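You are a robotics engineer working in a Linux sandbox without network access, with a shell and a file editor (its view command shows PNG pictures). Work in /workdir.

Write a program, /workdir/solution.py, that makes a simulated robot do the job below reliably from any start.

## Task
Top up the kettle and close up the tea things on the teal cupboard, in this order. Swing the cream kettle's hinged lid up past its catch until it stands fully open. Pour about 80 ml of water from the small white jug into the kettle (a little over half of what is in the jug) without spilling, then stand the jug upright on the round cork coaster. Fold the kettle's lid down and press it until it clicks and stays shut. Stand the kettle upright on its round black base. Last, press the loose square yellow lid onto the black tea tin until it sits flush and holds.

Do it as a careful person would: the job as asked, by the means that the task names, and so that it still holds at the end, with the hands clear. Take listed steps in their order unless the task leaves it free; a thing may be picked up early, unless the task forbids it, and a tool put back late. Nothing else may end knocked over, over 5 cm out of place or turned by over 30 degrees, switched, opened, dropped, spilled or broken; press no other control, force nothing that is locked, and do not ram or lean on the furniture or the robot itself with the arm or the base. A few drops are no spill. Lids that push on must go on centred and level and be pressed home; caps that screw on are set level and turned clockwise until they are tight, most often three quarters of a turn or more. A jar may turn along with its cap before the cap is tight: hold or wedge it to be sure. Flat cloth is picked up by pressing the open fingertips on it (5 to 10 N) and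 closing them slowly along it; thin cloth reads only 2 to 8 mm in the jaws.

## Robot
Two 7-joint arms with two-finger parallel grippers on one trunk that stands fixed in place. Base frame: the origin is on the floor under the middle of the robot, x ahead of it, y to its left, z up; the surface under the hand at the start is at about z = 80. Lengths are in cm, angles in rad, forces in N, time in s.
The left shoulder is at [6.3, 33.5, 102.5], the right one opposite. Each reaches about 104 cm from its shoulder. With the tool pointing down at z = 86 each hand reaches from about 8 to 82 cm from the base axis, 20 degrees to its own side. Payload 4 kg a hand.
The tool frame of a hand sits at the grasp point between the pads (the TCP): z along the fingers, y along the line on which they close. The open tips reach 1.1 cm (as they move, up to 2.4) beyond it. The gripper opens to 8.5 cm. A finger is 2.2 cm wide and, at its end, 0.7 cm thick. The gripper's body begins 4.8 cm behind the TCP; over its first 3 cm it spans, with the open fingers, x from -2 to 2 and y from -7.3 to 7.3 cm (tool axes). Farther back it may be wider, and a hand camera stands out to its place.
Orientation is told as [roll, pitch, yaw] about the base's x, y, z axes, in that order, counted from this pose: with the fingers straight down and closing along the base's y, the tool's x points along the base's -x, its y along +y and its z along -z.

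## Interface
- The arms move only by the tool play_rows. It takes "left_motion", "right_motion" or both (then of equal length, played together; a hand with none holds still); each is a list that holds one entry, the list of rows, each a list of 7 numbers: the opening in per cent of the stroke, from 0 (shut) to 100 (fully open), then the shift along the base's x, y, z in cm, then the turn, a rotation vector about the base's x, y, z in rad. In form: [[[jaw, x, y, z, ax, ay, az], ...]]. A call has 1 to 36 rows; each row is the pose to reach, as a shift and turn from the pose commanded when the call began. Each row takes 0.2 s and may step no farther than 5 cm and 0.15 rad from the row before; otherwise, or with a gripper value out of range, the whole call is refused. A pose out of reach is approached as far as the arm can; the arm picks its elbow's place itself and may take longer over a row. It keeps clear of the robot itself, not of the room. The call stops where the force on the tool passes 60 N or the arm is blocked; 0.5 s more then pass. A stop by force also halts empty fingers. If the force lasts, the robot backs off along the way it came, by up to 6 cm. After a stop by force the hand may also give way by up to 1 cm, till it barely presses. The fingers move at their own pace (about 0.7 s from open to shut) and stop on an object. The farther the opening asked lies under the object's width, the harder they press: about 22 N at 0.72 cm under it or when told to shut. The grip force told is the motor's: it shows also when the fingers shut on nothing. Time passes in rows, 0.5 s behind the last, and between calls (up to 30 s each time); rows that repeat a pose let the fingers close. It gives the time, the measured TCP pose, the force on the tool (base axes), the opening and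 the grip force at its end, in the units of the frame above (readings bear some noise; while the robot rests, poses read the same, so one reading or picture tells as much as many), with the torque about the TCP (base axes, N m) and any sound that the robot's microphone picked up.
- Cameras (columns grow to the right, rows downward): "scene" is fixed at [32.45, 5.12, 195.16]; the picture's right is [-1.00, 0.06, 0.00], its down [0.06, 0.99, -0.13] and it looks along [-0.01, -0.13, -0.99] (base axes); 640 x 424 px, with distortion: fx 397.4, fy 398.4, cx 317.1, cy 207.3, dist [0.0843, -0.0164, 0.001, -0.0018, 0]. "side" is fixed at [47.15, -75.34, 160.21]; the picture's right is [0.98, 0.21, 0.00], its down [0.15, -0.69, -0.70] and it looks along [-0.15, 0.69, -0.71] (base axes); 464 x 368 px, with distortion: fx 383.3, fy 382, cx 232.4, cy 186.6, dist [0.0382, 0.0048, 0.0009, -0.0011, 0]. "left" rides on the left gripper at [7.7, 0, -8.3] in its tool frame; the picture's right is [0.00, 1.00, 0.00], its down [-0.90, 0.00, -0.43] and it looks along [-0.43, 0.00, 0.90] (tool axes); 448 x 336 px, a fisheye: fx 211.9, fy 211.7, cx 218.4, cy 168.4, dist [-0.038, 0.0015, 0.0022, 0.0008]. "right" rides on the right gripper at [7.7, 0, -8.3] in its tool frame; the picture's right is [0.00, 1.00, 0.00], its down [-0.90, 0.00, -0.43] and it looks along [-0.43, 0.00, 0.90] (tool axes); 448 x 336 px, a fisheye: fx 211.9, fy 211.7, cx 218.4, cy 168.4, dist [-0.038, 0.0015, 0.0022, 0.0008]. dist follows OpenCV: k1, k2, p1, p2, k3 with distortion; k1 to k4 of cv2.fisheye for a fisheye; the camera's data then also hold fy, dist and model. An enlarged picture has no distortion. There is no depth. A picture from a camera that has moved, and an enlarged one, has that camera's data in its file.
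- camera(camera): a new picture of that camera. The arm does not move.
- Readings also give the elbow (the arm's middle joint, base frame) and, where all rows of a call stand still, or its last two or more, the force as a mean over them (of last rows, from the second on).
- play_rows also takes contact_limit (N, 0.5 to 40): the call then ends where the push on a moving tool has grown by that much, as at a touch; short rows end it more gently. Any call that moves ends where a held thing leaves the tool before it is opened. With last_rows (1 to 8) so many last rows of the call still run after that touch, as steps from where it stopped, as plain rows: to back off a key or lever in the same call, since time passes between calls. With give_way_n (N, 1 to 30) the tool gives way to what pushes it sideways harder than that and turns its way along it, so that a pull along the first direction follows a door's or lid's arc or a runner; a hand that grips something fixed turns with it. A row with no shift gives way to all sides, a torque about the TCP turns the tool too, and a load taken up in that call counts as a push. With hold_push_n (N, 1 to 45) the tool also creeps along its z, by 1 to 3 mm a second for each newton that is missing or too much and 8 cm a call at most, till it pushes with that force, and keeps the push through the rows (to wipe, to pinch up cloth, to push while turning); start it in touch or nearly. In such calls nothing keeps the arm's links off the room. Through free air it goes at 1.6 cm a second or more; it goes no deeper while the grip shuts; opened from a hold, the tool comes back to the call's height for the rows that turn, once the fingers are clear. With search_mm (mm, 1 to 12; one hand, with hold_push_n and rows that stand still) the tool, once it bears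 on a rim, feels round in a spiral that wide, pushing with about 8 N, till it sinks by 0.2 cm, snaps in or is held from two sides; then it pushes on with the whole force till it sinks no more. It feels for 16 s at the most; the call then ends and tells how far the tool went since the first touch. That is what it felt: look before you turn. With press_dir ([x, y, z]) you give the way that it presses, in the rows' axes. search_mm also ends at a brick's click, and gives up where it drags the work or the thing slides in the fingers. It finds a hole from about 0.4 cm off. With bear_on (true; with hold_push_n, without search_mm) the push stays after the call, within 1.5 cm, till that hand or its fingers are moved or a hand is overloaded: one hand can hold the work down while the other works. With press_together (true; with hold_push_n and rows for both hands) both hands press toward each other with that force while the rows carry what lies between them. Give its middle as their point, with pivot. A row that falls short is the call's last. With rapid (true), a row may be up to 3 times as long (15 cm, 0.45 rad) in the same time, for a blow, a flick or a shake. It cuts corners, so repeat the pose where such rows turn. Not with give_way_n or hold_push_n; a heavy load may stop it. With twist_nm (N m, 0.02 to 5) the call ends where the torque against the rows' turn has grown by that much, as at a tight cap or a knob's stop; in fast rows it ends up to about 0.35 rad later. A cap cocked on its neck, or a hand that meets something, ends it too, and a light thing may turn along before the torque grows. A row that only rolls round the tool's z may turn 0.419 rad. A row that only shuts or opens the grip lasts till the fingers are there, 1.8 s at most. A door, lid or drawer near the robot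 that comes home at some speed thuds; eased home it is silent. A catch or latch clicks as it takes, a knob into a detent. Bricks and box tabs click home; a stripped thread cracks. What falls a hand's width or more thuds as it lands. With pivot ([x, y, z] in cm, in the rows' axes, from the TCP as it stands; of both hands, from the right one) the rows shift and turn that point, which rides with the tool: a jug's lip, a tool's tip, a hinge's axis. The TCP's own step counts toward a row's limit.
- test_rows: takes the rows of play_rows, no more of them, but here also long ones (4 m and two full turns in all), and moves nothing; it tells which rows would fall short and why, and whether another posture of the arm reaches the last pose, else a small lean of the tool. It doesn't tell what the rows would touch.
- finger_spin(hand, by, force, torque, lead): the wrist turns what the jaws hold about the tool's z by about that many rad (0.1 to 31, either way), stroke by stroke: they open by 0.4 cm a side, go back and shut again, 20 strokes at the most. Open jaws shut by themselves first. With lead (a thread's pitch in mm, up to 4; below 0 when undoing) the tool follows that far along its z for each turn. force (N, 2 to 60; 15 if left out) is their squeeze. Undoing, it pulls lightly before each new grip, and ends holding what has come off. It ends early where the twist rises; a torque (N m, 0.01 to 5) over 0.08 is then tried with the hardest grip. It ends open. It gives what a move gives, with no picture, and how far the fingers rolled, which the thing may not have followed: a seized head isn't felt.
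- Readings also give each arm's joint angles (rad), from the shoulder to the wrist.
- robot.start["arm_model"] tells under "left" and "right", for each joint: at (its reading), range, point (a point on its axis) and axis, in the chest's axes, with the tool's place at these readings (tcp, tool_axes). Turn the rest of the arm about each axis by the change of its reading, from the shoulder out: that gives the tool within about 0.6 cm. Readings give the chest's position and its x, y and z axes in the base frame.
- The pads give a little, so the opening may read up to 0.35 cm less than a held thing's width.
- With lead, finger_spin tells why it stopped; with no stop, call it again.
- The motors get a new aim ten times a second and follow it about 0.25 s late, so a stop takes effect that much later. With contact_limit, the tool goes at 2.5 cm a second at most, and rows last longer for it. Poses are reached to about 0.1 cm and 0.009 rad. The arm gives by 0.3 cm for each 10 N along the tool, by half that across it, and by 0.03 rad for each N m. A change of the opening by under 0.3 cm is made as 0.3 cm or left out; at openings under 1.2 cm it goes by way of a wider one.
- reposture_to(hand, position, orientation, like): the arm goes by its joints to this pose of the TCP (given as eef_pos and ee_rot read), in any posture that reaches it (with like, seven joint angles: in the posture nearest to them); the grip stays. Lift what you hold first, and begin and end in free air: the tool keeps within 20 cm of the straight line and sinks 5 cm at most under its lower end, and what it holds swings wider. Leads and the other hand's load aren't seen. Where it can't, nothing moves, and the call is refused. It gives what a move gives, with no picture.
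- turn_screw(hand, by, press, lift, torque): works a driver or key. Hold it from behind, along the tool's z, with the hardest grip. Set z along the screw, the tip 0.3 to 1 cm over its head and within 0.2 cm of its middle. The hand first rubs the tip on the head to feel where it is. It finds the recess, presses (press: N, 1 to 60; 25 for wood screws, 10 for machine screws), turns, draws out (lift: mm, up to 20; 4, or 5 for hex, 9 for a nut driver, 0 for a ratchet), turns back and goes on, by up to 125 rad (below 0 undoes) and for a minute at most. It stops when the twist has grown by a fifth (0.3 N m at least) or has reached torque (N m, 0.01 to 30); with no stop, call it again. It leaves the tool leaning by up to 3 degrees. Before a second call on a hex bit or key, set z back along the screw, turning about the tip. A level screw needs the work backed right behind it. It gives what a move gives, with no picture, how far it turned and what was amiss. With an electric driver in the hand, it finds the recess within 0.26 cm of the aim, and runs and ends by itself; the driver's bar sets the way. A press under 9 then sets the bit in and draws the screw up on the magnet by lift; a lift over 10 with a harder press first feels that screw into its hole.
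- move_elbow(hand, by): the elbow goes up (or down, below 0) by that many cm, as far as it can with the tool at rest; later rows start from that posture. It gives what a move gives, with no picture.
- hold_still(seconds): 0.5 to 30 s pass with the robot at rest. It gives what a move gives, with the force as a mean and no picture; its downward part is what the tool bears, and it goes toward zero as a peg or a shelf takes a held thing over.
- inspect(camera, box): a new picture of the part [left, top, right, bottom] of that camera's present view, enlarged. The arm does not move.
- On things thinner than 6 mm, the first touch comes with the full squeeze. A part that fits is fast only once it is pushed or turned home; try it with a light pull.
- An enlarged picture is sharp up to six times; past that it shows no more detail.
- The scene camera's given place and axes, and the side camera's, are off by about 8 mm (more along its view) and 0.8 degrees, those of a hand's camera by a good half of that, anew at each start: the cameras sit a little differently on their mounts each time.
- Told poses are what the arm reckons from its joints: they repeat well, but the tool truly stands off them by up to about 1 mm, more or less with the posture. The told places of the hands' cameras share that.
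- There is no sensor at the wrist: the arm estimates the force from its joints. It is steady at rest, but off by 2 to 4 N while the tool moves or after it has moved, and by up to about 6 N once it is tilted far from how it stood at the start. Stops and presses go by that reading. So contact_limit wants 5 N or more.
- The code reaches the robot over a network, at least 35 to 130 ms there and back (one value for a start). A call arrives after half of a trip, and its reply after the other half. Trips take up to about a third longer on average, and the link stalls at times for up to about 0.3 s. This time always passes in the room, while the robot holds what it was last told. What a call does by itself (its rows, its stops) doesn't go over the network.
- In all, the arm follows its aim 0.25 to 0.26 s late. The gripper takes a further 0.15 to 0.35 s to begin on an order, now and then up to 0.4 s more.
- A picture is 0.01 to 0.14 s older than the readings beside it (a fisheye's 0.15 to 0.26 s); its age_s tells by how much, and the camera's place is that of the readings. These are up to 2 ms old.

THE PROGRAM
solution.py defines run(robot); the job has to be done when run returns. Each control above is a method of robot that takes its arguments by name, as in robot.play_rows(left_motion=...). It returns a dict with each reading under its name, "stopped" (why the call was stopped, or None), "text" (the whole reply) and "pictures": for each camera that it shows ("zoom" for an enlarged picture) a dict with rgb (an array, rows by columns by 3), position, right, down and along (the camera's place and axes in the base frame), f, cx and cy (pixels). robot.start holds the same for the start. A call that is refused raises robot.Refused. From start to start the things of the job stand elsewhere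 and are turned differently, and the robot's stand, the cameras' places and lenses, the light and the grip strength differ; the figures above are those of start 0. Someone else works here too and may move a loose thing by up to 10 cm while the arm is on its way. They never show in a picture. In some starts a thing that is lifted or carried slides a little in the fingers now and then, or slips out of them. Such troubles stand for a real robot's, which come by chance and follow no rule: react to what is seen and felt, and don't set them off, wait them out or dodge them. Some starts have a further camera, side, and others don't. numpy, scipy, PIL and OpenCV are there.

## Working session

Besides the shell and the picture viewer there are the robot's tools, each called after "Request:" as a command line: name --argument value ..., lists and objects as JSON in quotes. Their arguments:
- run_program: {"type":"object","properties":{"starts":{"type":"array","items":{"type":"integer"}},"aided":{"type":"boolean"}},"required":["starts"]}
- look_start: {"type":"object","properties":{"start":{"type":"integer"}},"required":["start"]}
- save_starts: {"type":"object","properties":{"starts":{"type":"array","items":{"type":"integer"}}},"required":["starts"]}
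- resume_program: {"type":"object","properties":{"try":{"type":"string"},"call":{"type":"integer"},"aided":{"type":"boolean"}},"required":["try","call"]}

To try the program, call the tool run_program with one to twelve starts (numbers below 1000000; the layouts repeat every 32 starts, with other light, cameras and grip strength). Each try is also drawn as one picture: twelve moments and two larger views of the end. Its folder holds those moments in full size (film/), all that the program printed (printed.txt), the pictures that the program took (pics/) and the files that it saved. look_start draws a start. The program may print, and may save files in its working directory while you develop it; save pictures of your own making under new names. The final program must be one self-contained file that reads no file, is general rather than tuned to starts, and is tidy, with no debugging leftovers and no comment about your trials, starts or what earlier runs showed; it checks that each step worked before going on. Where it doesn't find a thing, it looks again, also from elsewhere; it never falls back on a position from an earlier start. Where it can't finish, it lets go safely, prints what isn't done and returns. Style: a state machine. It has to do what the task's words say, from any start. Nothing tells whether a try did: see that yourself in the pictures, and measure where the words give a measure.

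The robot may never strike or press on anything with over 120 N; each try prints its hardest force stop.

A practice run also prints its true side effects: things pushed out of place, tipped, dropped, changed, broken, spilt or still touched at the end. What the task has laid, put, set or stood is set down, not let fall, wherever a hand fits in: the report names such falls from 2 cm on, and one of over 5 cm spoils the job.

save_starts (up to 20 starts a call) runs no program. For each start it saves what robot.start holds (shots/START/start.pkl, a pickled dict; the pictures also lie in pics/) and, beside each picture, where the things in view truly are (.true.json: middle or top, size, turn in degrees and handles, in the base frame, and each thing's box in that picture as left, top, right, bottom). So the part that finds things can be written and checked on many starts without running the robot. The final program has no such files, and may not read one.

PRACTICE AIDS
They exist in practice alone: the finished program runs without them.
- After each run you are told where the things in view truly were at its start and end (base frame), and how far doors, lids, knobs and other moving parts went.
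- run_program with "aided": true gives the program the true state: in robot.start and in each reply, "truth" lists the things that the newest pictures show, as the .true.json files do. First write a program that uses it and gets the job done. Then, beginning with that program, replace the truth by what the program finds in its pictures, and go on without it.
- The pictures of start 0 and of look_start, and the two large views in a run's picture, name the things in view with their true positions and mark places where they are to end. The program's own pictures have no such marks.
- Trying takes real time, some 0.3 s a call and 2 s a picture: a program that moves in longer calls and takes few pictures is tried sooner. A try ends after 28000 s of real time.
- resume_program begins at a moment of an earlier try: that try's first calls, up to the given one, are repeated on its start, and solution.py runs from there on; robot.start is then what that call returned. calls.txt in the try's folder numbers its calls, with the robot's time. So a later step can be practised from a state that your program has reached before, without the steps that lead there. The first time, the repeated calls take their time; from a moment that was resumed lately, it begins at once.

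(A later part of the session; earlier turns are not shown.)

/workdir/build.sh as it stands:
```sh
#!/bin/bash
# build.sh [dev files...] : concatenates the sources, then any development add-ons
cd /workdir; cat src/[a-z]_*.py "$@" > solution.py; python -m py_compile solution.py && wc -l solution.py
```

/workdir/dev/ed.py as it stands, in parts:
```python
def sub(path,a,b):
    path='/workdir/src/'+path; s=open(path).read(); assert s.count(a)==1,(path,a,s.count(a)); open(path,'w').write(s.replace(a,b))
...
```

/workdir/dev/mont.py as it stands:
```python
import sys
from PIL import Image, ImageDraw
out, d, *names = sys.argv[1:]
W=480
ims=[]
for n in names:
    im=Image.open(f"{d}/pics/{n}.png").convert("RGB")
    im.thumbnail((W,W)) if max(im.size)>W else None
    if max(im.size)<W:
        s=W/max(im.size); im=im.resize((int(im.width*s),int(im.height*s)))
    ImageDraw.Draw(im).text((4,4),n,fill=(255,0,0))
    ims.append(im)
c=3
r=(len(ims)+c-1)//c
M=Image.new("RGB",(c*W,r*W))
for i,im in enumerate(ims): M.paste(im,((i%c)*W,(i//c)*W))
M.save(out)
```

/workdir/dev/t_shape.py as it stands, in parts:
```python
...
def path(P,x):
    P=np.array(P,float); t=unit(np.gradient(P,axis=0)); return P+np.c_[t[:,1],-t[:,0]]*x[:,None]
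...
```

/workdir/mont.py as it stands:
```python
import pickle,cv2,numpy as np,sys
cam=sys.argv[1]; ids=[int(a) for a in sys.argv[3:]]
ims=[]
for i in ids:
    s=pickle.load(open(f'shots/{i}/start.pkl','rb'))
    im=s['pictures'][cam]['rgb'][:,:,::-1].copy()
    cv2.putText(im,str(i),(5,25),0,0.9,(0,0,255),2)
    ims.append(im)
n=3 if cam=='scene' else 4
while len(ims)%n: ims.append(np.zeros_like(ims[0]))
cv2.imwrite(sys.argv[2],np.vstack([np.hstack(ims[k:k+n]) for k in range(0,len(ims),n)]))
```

```bash
cd /workdir; cat src/h_job.py
```

```text
# ----------------------------------------------------------------------------- the job

POUR_ML, LEAST_ML, SHARE_POURED = 80.0, 64.0, 0.56
OUTLOOKS, LID_PLAY, DISH = (10, 24, -2, 17, 31), 0.14, (0, 0, SEATS["kettle"][1])
# What the fingers read when they have shut on each part.
KNOB_WIDTHS, HANDLE_WIDTHS, LID_WIDTHS = (1.9, 2.8), (1.9, 2.8), (7.8, 8.35)
NECK_WIDTHS, BELLY_WIDTHS = (5.6, 6.7), (6.4, 7.6)
# How far the fingers open to let go of each thing, and how far they draw back.
RELEASES = {"kettle": (HANDLE_OPENING, 6), "jug": (8.2, STAND_OFF), "lid": (8.5, 6)}


class Job:
    """The states of the job. Each does its step, checks it and gives the name of the state that follows."""

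    def __init__(self, robot):
        chest = np.array(robot.start["chest position"])
        self.world = World()
        self.planner = Planner(self.world, {hand: Arm(robot.start["arm_model"][hand], chest) for hand in SIDES})
        self.controls = Controls(robot, self.planner)
        self.choices = Choices(self.world, self.planner)
        self.eyes = Eyes(self.world, self.planner, self.controls)
        self.hand = self.held = self.hold = self.first_hold = self.taken_from = self.bare_base = None
        self.resume_at, self.visits = "arrange", Counter()
        self.first_fill, self.short_pours, self.near_misses = None, 0, 0

    # ------------------------------------------------------------------------- shared moves

    def plan(self, routes, what):
        """The best route of a search that the robot can follow."""
        return self.planner.insist(lambda: next(filter(self.controls.can_follow, routes()[:6]), None), what)

    def park(self):
        if self.hand:
            self.controls.park(self.hand)
        self.hand = None

    def study(self, name, slants=FROM_ABOVE):
        """Measure a thing closely, with the hand that is at work if it can get a view."""
        if self.hand:
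            try:
                self.eyes.study(name, self.hand, slants)
                return
            except NoWay:
                self.park()
        self.hand = self.eyes.study(name, None, slants)

    def gauge(self, least, most):
        """Measure the jug and give the ml in it, or None if no water line within those bounds shows from any slant."""
        for slants in (ASLANT, ((0.35, 0),), ((0.6, 0),)):
            self.study("jug", slants)
            fill = water_seen(self.eyes.last_view, self.world.poses["jug"], least, most)
            if fill:
                return fill
        return None

    def offset(self, name):
        """From the middle of a thing to that of its seat, on the level."""
        return (self.world.poses[SEATS[name][0]][:3, 3] - self.world.poses[name][:3, 3]) * (1, 1, 0)

    def track(self):
        if self.held:
            self.world.poses[self.held] = self.controls.pose(self.hand) @ inverse(self.hold)

    def correction(self, name):
        """Look at a thing from where the hand is and give the change that fits a plan to where it is seen."""
        self.track()
        expected = self.world.poses[name]
        self.eyes.confirm(name, self.hand)
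        seen = self.world.poses[name]
        distance, angle = apart(expected, seen)
        if distance > 1.5 or angle > 0.2:
            raise Trouble(f"the {name} is no longer where it was")
        return seen @ inverse(expected)

    def seize(self, name, route, opening, widths):
        """Reach for a thing along a route and shut the fingers on the expected width. Gives the rest of the route."""
        self.hand = route.hand
        self.controls.openings[self.hand] = opening
        self.controls.move(self.hand, route.way, BRISK, rest=1)
        poses = self.correction(name) @ np.array(route.poses)
        self.controls.move(self.hand, poses[:1], GENTLE)
        if self.controls.move(self.hand, poses[1:2], GENTLE, rest=1, contact_limit=9):
            raise Trouble(f"the hand met something on its way to the {name}")
        if not widths[0] < self.controls.grip(self.hand, 0) < widths[1]:
            raise Trouble(f"the fingers did not close on the {name} as they should")
        return poses[2:]

    def let_go(self, opening, distance):
        self.controls.grip(self.hand, opening)
        self.held = None
        self.controls.move(self.hand, [backed(self.controls.pose(self.hand), distance)], GENTLE, slack=4)

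    def take(self, name, route, widths):
        """Pick a thing up and find out how it lies in the hand."""
        poses = self.seize(name, route, HANDLE_OPENING if name == "kettle" else 8.5, widths)
        self.held, self.taken_from = name, self.world.poses[name]
        self.hold = self.first_hold = route.detail[1]
        self.controls.move(self.hand, poses, GENTLE, rest=3)
        self.check_hold()

    def check_hold(self):
        """See how the held thing lies in the fingers now."""
        self.track()
        self.hold = self.eyes.hold_on(self.held, self.hand)
        distance, angle = apart(self.hold, self.first_hold)
        if distance > 1.2 or (self.held == "lid" and angle > 0.35):
            raise Trouble(f"the {self.held} has slid in the fingers")

    def hang(self):
        return tilt_of(self.controls.pose(self.hand) @ inverse(self.hold))

    def carry(self, stands, onto=(), tight=0.2):
        """Carry the held thing to just above one of the stands. Gives that stand and the swivel for setting it down."""
        route = self.plan(
            lambda: self.choices.puts(self.held, self.hand, self.hold, stands, onto, self.hang(), tight=tight),
            f"set the {self.held} down")
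        self.controls.move(self.hand, route.way, STEADY, rest=3)
        return route.detail

    def lower(self, stand, swivel=0.0):
        """Set the held thing down on the stand under it and let go."""
        name, hand = self.held, self.hand
        if name == "kettle":
            rock = rocking(stand, self.hold @ turn(y=swivel), self.hold, self.hang())[::-1]
            self.controls.move(hand, [shift(z=0.8) @ rock[0]], GENTLE)
            self.controls.move(hand, rock[:-1], CREEP, rest=2)
            self.controls.move(hand, [shift(z=-0.2) @ rock[-1]], FEEL, contact_limit=9)
        else:
            self.controls.move(hand, [shift(z=-0.15) @ stand @ self.hold], CREEP, rest=1, contact_limit=9)
        self.world.poses[name] = stand
        if name == "jug" and tilt_of(self.hold) > 0.7:
            # The finger in the handle has to leave by the way that it came in.
            self.controls.grip(hand, JUG_WIDTH + 0.6)
            self.controls.move(hand, [stand @ self.first_hold], CREEP)
        self.let_go(*RELEASES[name])

    def put(self, stands, onto=()):
        """Carry the held thing to one of the stands, see that all is as expected and set it down."""
        stand, swivel = self.carry(stands, onto)
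        for seat in onto:
            self.correction(seat)
        self.check_hold()
        self.lower(stand, swivel)

    def feel_for_neck(self, stand):
        """The place near a stand where the held lid sinks over the tin's neck with its highest edge too.

        The lid is lifted from one place to the next, so as not to drag the tin.
        """
        for step in sorted(product(range(-2, 3), repeat=2), key=np.linalg.norm):
            place = stand @ shift(*LID_PLAY * np.array(step))
            self.controls.move(self.hand, [shift(z=1.7) @ place @ self.hold], GENTLE, rest=2)
            self.controls.move(self.hand, [shift(z=0.2) @ place @ self.hold], FEEL, contact_limit=6)
            self.check_hold()
            height = self.world.poses["lid"][2, 3] - stand[2, 3]
            if height + 3.9 * self.hang() < 0.95:
                return place
            self.controls.move(self.hand, [shift(z=2.2 - height) @ self.controls.pose(self.hand)], CREEP)
        raise Trouble("the yellow lid does not go down over the tin")

    def slide(self, route):
        """Slide the kettle by its handle."""
        self.controls.move(route.hand, self.seize("kettle", route, HANDLE_OPENING, HANDLE_WIDTHS), GENTLE, rest=2)
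        self.world.poses["kettle"] = route.detail
        self.let_go(*RELEASES["kettle"])

    def swing(self, opening):
        """Swing the kettle's lid by its knob, and keep hold of it."""
        route = self.plan(lambda: self.choices.swings(opening, tight=0.3), "swing the kettle's lid")
        poses = self.seize("kettle", route, KNOB_OPENING, KNOB_WIDTHS)
        self.world.kettle_open = True
        self.controls.move(self.hand, poses[:-1], GENTLE, rest=2)

    def press(self, point, force, names):
        """Press down on a point with the shut fingers."""
        route = self.plan(lambda: self.choices.either_hand(press_options(point), 0, touch=names, tight=0.2),
                          f"press on the {names[0]}")
        self.hand = route.hand
        self.controls.openings[self.hand] = 0
        self.controls.move(self.hand, route.way, BRISK)
        self.controls.move(self.hand, [shift(z=0.3) @ route.poses[1]], GENTLE, contact_limit=9)
        self.controls.wait(self.hand, 15, hold_push_n=force, press_dir=[0, 0, -1])
        self.controls.move(self.hand, [shift(z=2) @ route.poses[0]], GENTLE, slack=4)

    # ------------------------------------------------------------------------- states

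    def survey(self):
        self.eyes.survey(OUTLOOKS[(self.visits["survey"] - 1) % len(OUTLOOKS)])
        self.visits["survey"] = 0
        if self.bare_base is None:
            self.bare_base = self.world.poses["base"]
        return self.resume_at

    def recover(self):
        """After a trouble: set down what is held, let go and draw back."""
        if self.held and self.controls.gap(self.hand) > 1.0:
            self.track()
            if np.linalg.norm((self.world.poses[self.held] - self.taken_from)[:2, 3]) > 1.5:
                self.controls.move(self.hand, [shift(z=3) @ self.controls.pose(self.hand)], CREEP, slack=4)
                stands = [(self.taken_from, 0)] + self.choices.free_stands(self.held, 7.0, 8)
                self.taken_from, _ = self.carry(stands, tight=-1)
            self.lower(self.taken_from)
        elif self.hand:
            self.let_go(min(8.5, self.controls.gap(self.hand) + 2.5), 7)
        self.park()
        self.visits["recover"] = 0
        return "survey"

    def arrange(self):
        """Turn or shift the kettle and the jug, if need be, to where the arms can work with them."""
        if not self.first_fill:
            self.first_fill = self.gauge(1.4 * POUR_ML, 2.1 * POUR_ML) or POUR_ML / SHARE_POURED
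        else:
            self.study("jug")
        self.study("kettle")
        self.park()
        choices, efforts = self.choices, (1, 2, 3)[:2 * self.visits["arrange"] - 1]

        def swings():
            return choices.swings(True, tight=0.5) and choices.swings(False, tight=0.5)

        if swings():
            if self.planner.search(lambda: choices.pouring_take(tight=0.9 - 0.1 * len(efforts)), efforts):
                return "take_jug" if self.world.kettle_open else "open_lid"
            pair = self.planner.search(lambda: choices.jug_move(tight=0.9), efforts)
            if pair:
                self.take("jug", pair[0], NECK_WIDTHS)
                self.put([(pair[1].detail[0], 0)])
                return "arrange"
        self.slide(self.planner.insist(lambda: choices.kettle_slide(lambda: swings() and (
            choices.pouring_take(tight=1.0) or choices.jug_move(tight=1.0))), "bring the kettle within reach"))
        return "arrange"

    def open_lid(self):
        self.swing(True)
        self.let_go(KNOB_OPENING, 5)
        self.study("kettle")
        if not self.world.kettle_open:
            raise Trouble("the kettle's lid does not stand open")
        self.controls.heard["click"] = 0
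        self.study("coaster")
        self.park()
        return "take_jug"

    def take_jug(self):
        route = self.planner.insist(lambda: self.choices.pouring_take(tight=0.4), "take the jug")
        self.take("jug", route, BELLY_WIDTHS)
        return "pour"

    def pour(self):
        """Tip the jug just so far that it keeps what is to stay in it. If it shifts in the fingers, begin again."""
        hand = self.hand
        route = self.plan(lambda: self.choices.pours(hand, self.hold, tight=0.3, tries=16), "pour from the jug")
        self.controls.move(hand, route.way, STEADY, rest=3)
        mouth, height = self.correction("kettle") @ route.detail[0], route.detail[1]
        self.check_hold()
        onset, gap = tilt_that_keeps(self.first_fill), self.controls.gap(hand)
        goal = tilt_that_keeps(self.first_fill - POUR_ML) + 0.04 * max(0, self.short_pours - 1)

        def tip(last, pace, rest):
            """Tip the jug, and tell whether the fingers are still as far apart as before."""
            tilts = np.linspace(self.hang(), last, 12)
            self.controls.move(hand, [pouring_jug(mouth, tilt, height) @ self.hold for tilt in tilts], pace, rest)
            return abs(self.controls.gap(hand) - gap) < 0.06

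        try:
            steady = tip(onset - 0.1, GENTLE, 0) and tip(goal - 0.1, TRICKLE, 4) and tip(goal, TRICKLE, 20)
        finally:
            tip(0, GENTLE, 8)
        self.check_hold()
        return "set_jug" if steady else "pour"

    def set_jug(self):
        try:
            self.put(self.choices.seats("jug"), ["coaster"])
        except NoWay:
            self.put([(self.taken_from, 0)] + self.choices.free_stands("jug", 7.0, 12))
        return "check_jug"

    def check_jug(self):
        """See that enough has been poured and that the jug stands well within the coaster."""
        fill = self.gauge(0, self.first_fill + 10)
        if np.linalg.norm(self.offset("jug")) > 4 or not self.eyes.remeasure("coaster", self.hand):
            self.study("coaster")
        self.park()
        if self.world.kettle_open and fill:
            print(f"Poured: {self.first_fill - fill:.0f} of {self.first_fill:.0f} ml")
            if self.first_fill - fill < LEAST_ML:
                self.short_pours += 1
                return "arrange"
        if np.linalg.norm(self.offset("jug")) < 1.3:
            return "close_lid"
        stands = self.choices.seats("jug")
        take, _ = self.planner.insist(lambda: self.choices.transfers("jug", stands, ["coaster"], tight=0.3),
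                                      "move the jug to the coaster")
        self.take("jug", take, NECK_WIDTHS)
        return "set_jug"

    def close_lid(self):
        if self.world.kettle_open:
            self.swing(False)
            self.controls.wait(self.hand, 10, hold_push_n=15, press_dir=[0, 0, -1])
            self.let_go(KNOB_OPENING, 5)
        elif not self.controls.heard["click"]:
            self.press(apply(self.world.poses["kettle"], (KNOB[0], 0, KNOB_TOP)), 25, ["kettle"])
        self.study("kettle")
        if self.world.kettle_open or not self.controls.heard["click"]:
            raise Trouble("the kettle's lid has not clicked shut")
        return "check_kettle" if np.linalg.norm(self.offset("kettle")) < 3 else "move_kettle"

    def move_kettle(self):
        on_table = self.world.poses["kettle"][2, 3] < TABLE + 0.5
        if on_table:
            self.study("base")
            self.bare_base = self.world.poses["base"]
            self.world.cord_on_base = streak_length(self.eyes.last_view, apply(self.bare_base, DISH), 6.5) > 3
        self.park()
        stands = self.choices.seats("kettle")

        def transfers():
            return self.choices.transfers("kettle", stands, ["base"], tight=0.3)

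        def easy():
            return any(take.cost + put.cost < 6 + 3 * self.planner.effort for take, put in transfers())

        pair = self.planner.search(transfers)
        if on_table and (not pair or pair[0].cost + pair[1].cost > 5 + 5 * self.visits["move_kettle"]):
            self.slide(self.planner.insist(lambda: self.choices.kettle_slide(easy), "bring the kettle within reach"))
            self.study("kettle")
            return "move_kettle"
        if not pair:
            raise NoWay("found no way to lift the kettle")
        self.take("kettle", pair[0], HANDLE_WIDTHS)
        self.put(stands, ["base"])
        return "check_kettle"

    def check_kettle(self):
        """See how the kettle stands, and set it down anew if it is off the middle of its base.

        Each time that it bears on a taut cord it pulls the base aside, so the farther that has gone, the less is asked.
        """
        self.study("kettle", ASLANT)
        if not self.eyes.find_base(self.hand) and np.linalg.norm(self.offset("kettle")) < 2:
            self.study("base", ASLANT)
        self.park()
        distance, lean = np.linalg.norm(self.offset("kettle")), tilt_of(self.world.poses["kettle"])
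        pulled = min(5, apart(self.world.poses["base"], self.bare_base)[0])
        if distance > 0.9 + 0.6 * self.near_misses + 0.25 * pulled:
            self.near_misses += distance < 4
            return "move_kettle"
        print(f"The kettle stands {distance:.1f} cm off the middle of its base and leans by {np.degrees(lean):.0f} deg")
        if self.world.cord_on_base and lean > 0.04:
            print("It rests on the mains cord, which lies across the base")
        return "review" if self.controls.heard["snap"] else "set_lid"

    def set_lid(self):
        """Put the yellow lid on the tin, which is measured by the hand that carries the lid."""
        self.study("lid")
        self.park()
        stands = self.choices.seats("lid")
        take, _ = self.planner.insist(lambda: self.choices.transfers("lid", stands, ["tin"], tight=0.2),
                                      "carry the yellow lid")
        if not self.world.bears("tin"):
            self.hand = take.hand
            self.study("tin")
            self.park()
        self.take("lid", take, LID_WIDTHS)
        stand, _ = self.carry(self.choices.seats("lid"), ["tin"])
        stand = self.correction("tin") @ stand
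        self.check_hold()
        self.lower(self.feel_for_neck(stand))
        self.eyes.confirm("lid", self.hand)
        self.park()
        return "press_lid"

    def press_lid(self):
        self.press(apply(self.world.poses["lid"], (0, 0, 1.8)), 35, ["lid", "tin"])
        self.study("lid", ASLANT)
        self.park()
        if not self.controls.heard["snap"]:
            raise Trouble("the yellow lid has not snapped home")
        return "review"

    def review(self):
        """See from the parked hands that the jug and the kettle still stand where they were put."""
        for name, leeway, remedy in (("jug", 2.5, "check_jug"), ("kettle", 3.5, "check_kettle")):
            self.eyes.confirm(name, "left" if self.world.poses[name][1, 3] > 0 else "right")
            if np.linalg.norm(self.offset(name)) > leeway:
                return remedy
        return "done"


# The steps of the job, each with its states.
STEPS = {"opening the kettle and pouring the water": ("arrange", "open_lid", "take_jug", "pour"),
         "standing the jug on the coaster": ("set_jug", "check_jug"),
         "shutting the kettle": ("close_lid",),
         "standing the kettle on its base": ("move_kettle", "check_kettle"),
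         "pressing the lid onto the tin": ("set_lid", "press_lid"),
         "the last check": ("review",)}
# Where to go on after a trouble, if not in the same state.
RETRY = {"open_lid": "arrange", "take_jug": "arrange", "pour": "arrange", "set_jug": "check_jug",
         "move_kettle": "check_kettle", "press_lid": "set_lid"}
MOST_VISITS = 7


def run(robot):
    job, state = Job(robot), "survey"
    while state != "done" and job.visits[state] < MOST_VISITS:
        job.visits[state] += 1
        if state not in ("survey", "recover"):
            job.resume_at = RETRY.get(state, state)
        try:
            state = getattr(job, state)()
        except Trouble as trouble:
            print(f"{state}: {trouble}")
            state = "recover"
    if state == "done":
        print("Done: the kettle's lid clicked shut and the tin's lid snapped home")
        return
    with suppress(Trouble):
        job.recover()
    unfinished = dropwhile(lambda step: job.resume_at not in STEPS[step], STEPS)
    print("Not done: " + "; ".join(unfinished))
```

```bash
cd /workdir; cat dev/ed.py; ls runs/057_start338/pics | sed -n 1,200p | tr '\n' ' '; echo; cat runs/057_start338/printed.txt; cat runs/057_start227/printed.txt; python dev/mont.py v/m.png runs/057_start338 213_zoom 216_zoom 221_zoom 225_zoom 229_zoom 240_zoom
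```

```text
def sub(path,a,b):
    path='/workdir/src/'+path; s=open(path).read(); assert s.count(a)==1,(path,a,s.count(a)); open(path,'w').write(s.replace(a,b))
def between(path,a,b,new):
    path='/workdir/src/'+path; s=open(path).read(); i=s.index(a); j=s.index(b,i) if b else len(s); open(path,'w').write(s[:i]+new+s[j:])
000_left.json 000_left.png 000_right.json 000_right.png 000_scene.json 000_scene.png 000_side.json 000_side.png 005_zoom.json 005_zoom.png 006_zoom.json 006_zoom.png 013_zoom.json 013_zoom.png 014_zoom.json 014_zoom.png 016_left.json 016_left.png 020_left.json 020_left.png 022_right.json 022_right.png 026_right.json 026_right.png 029_zoom.json 029_zoom.png 031_zoom.json 031_zoom.png 039_zoom.json 039_zoom.png 045_zoom.json 045_zoom.png 049_zoom.json 049_zoom.png 055_zoom.json 055_zoom.png 058_zoom.json 058_zoom.png 066_zoom.json 066_zoom.png 076_zoom.json 076_zoom.png 079_zoom.json 079_zoom.png 087_zoom.json 087_zoom.png 093_zoom.json 093_zoom.png 096_zoom.json 096_zoom.png 097_zoom.json 097_zoom.png 104_zoom.json 104_zoom.png 108_zoom.json 108_zoom.png 109_zoom.json 109_zoom.png 117_zoom.json 117_zoom.png 118_zoom.json 118_zoom.png 125_zoom.json 125_zoom.png 135_zoom.json 135_zoom.png 138_zoom.json 138_zoom.png 143_zoom.json 143_zoom.png 149_zoom.json 149_zoom.png 150_zoom.json 150_zoom.png 155_zoom.json 155_zoom.png 156_zoom.json 156_zoom.png 164_zoom.json 164_zoom.png 165_zoom.json 165_zoom.png 169_zoom.json 169_zoom.png 175_zoom.json 175_zoom.png 178_zoom.json 178_zoom.png 179_zoom.json 179_zoom.png 188_zoom.json 188_zoom.png 189_zoom.json 189_zoom.png 195_zoom.json 195_zoom.png 199_zoom.json 199_zoom.png 203_zoom.json 203_zoom.png 209_zoom.json 209_zoom.png 212_zoom.json 212_zoom.png 213_zoom.json 213_zoom.png 216_zoom.json 216_zoom.png 221_zoom.json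 221_zoom.png 225_zoom.json 225_zoom.png 229_zoom.json 229_zoom.png 240_zoom.json 240_zoom.png 248_left.json 248_left.png 252_left.json 252_left.png 254_right.json 254_right.png 258_right.json 258_right.png 261_zoom.json 261_zoom.png 265_zoom.json 265_zoom.png 270_zoom.json 270_zoom.png 273_zoom.json 273_zoom.png 274_zoom.json 274_zoom.png 277_zoom.json 277_zoom.png 282_zoom.json 282_zoom.png 291_zoom.json 291_zoom.png 295_zoom.json 295_zoom.png 296_zoom.json 296_zoom.png 
Poured: 82 of 141 ml
The kettle stands 0.8 cm off the middle of its base and leans by 5 deg
It rests on the mains cord, which lies across the base
press_lid: the yellow lid has not snapped home
Done: the kettle's lid clicked shut and the tin's lid snapped home
pour: the jug has slid in the fingers
take_jug: the jug has slid in the fingers
pour: the jug has slid in the fingers
Poured: 79 of 141 ml
The kettle stands 0.4 cm off the middle of its base and leans by 4 deg
It rests on the mains cord, which lies across the base
press_lid: the yellow lid has not snapped home
Done: the kettle's lid clicked shut and the tin's lid snapped home
```

View /workdir/v/m.png

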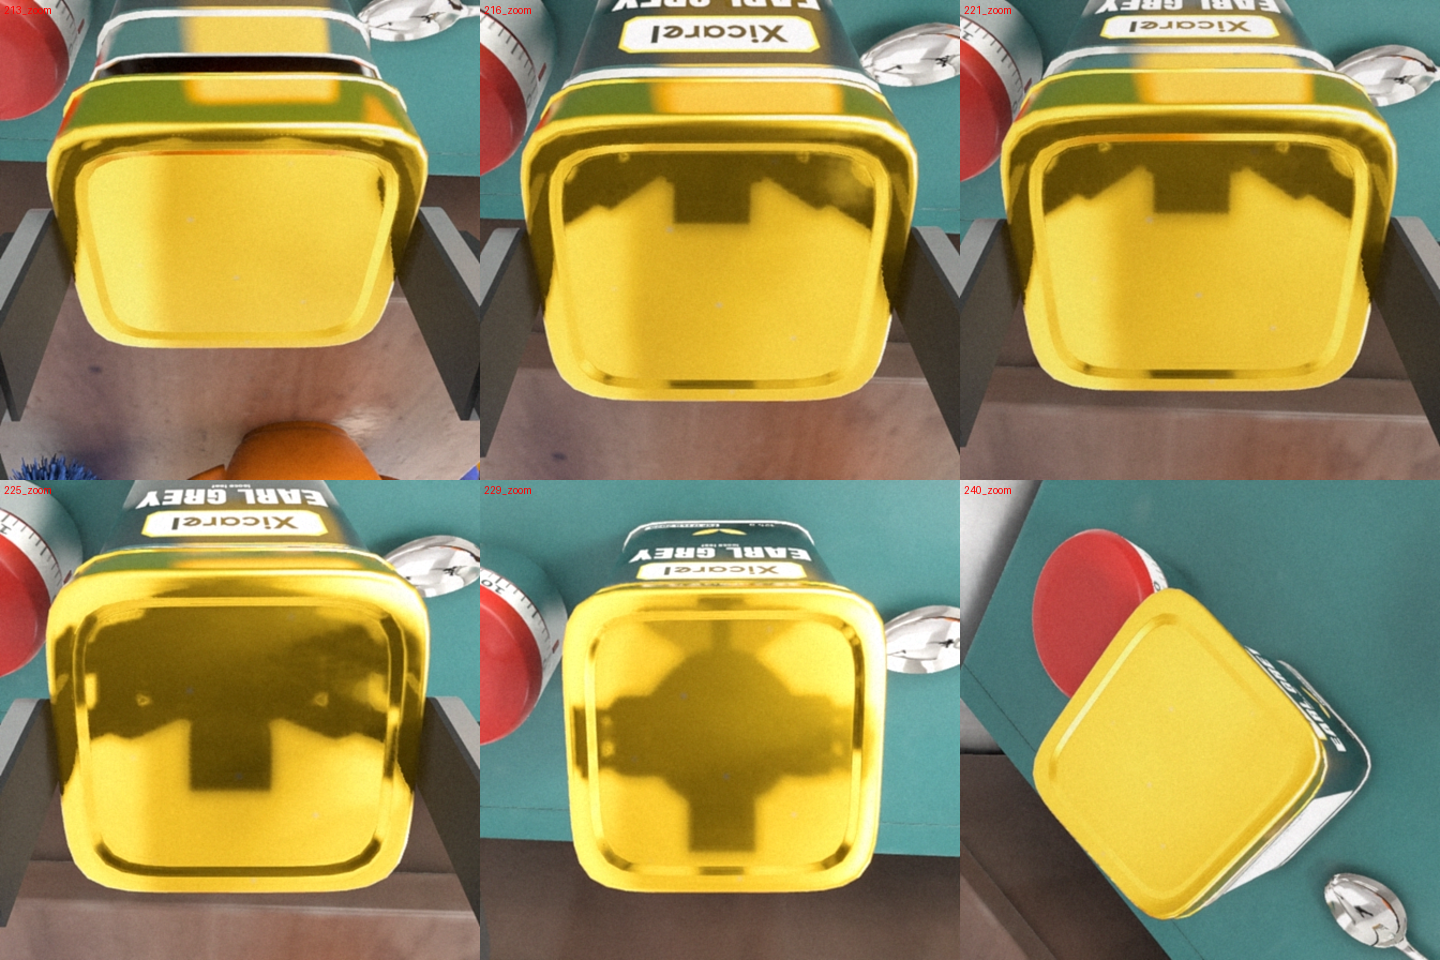

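```bash
cd /workdir; python - <<'E'
import sys; sys.path.insert(0,'dev')
from ed import sub
sub('h_job.py','''        if distance > 0.9 + 0.6 * self.near_misses + 0.25 * pulled:
''','''        if distance > 0.9 + 0.6 * self.near_misses + 0.25 * pulled or (lean > 0.12 and self.near_misses < 2):
''')
sub('h_job.py','''and set it down anew if it is off the middle of its base.''','''and set it down anew if it leans or is off the middle of its base.''')
E
./build.sh; python -c "import solution" && cp solution.py keep_058.py; diff keep_057.py keep_058.py; awk 'length>120' solution.py | wc -l
```

```text
1833 solution.py
1748c1748
<         """See how the kettle stands, and set it down anew if it is off the middle of its base.
---
>         """See how the kettle stands, and set it down anew if it leans or is off the middle of its base.
1758c1758
<         if distance > 0.9 + 0.6 * self.near_misses + 0.25 * pulled:
---
>         if distance > 0.9 + 0.6 * self.near_misses + 0.25 * pulled or (lean > 0.12 and self.near_misses < 2):
0
```

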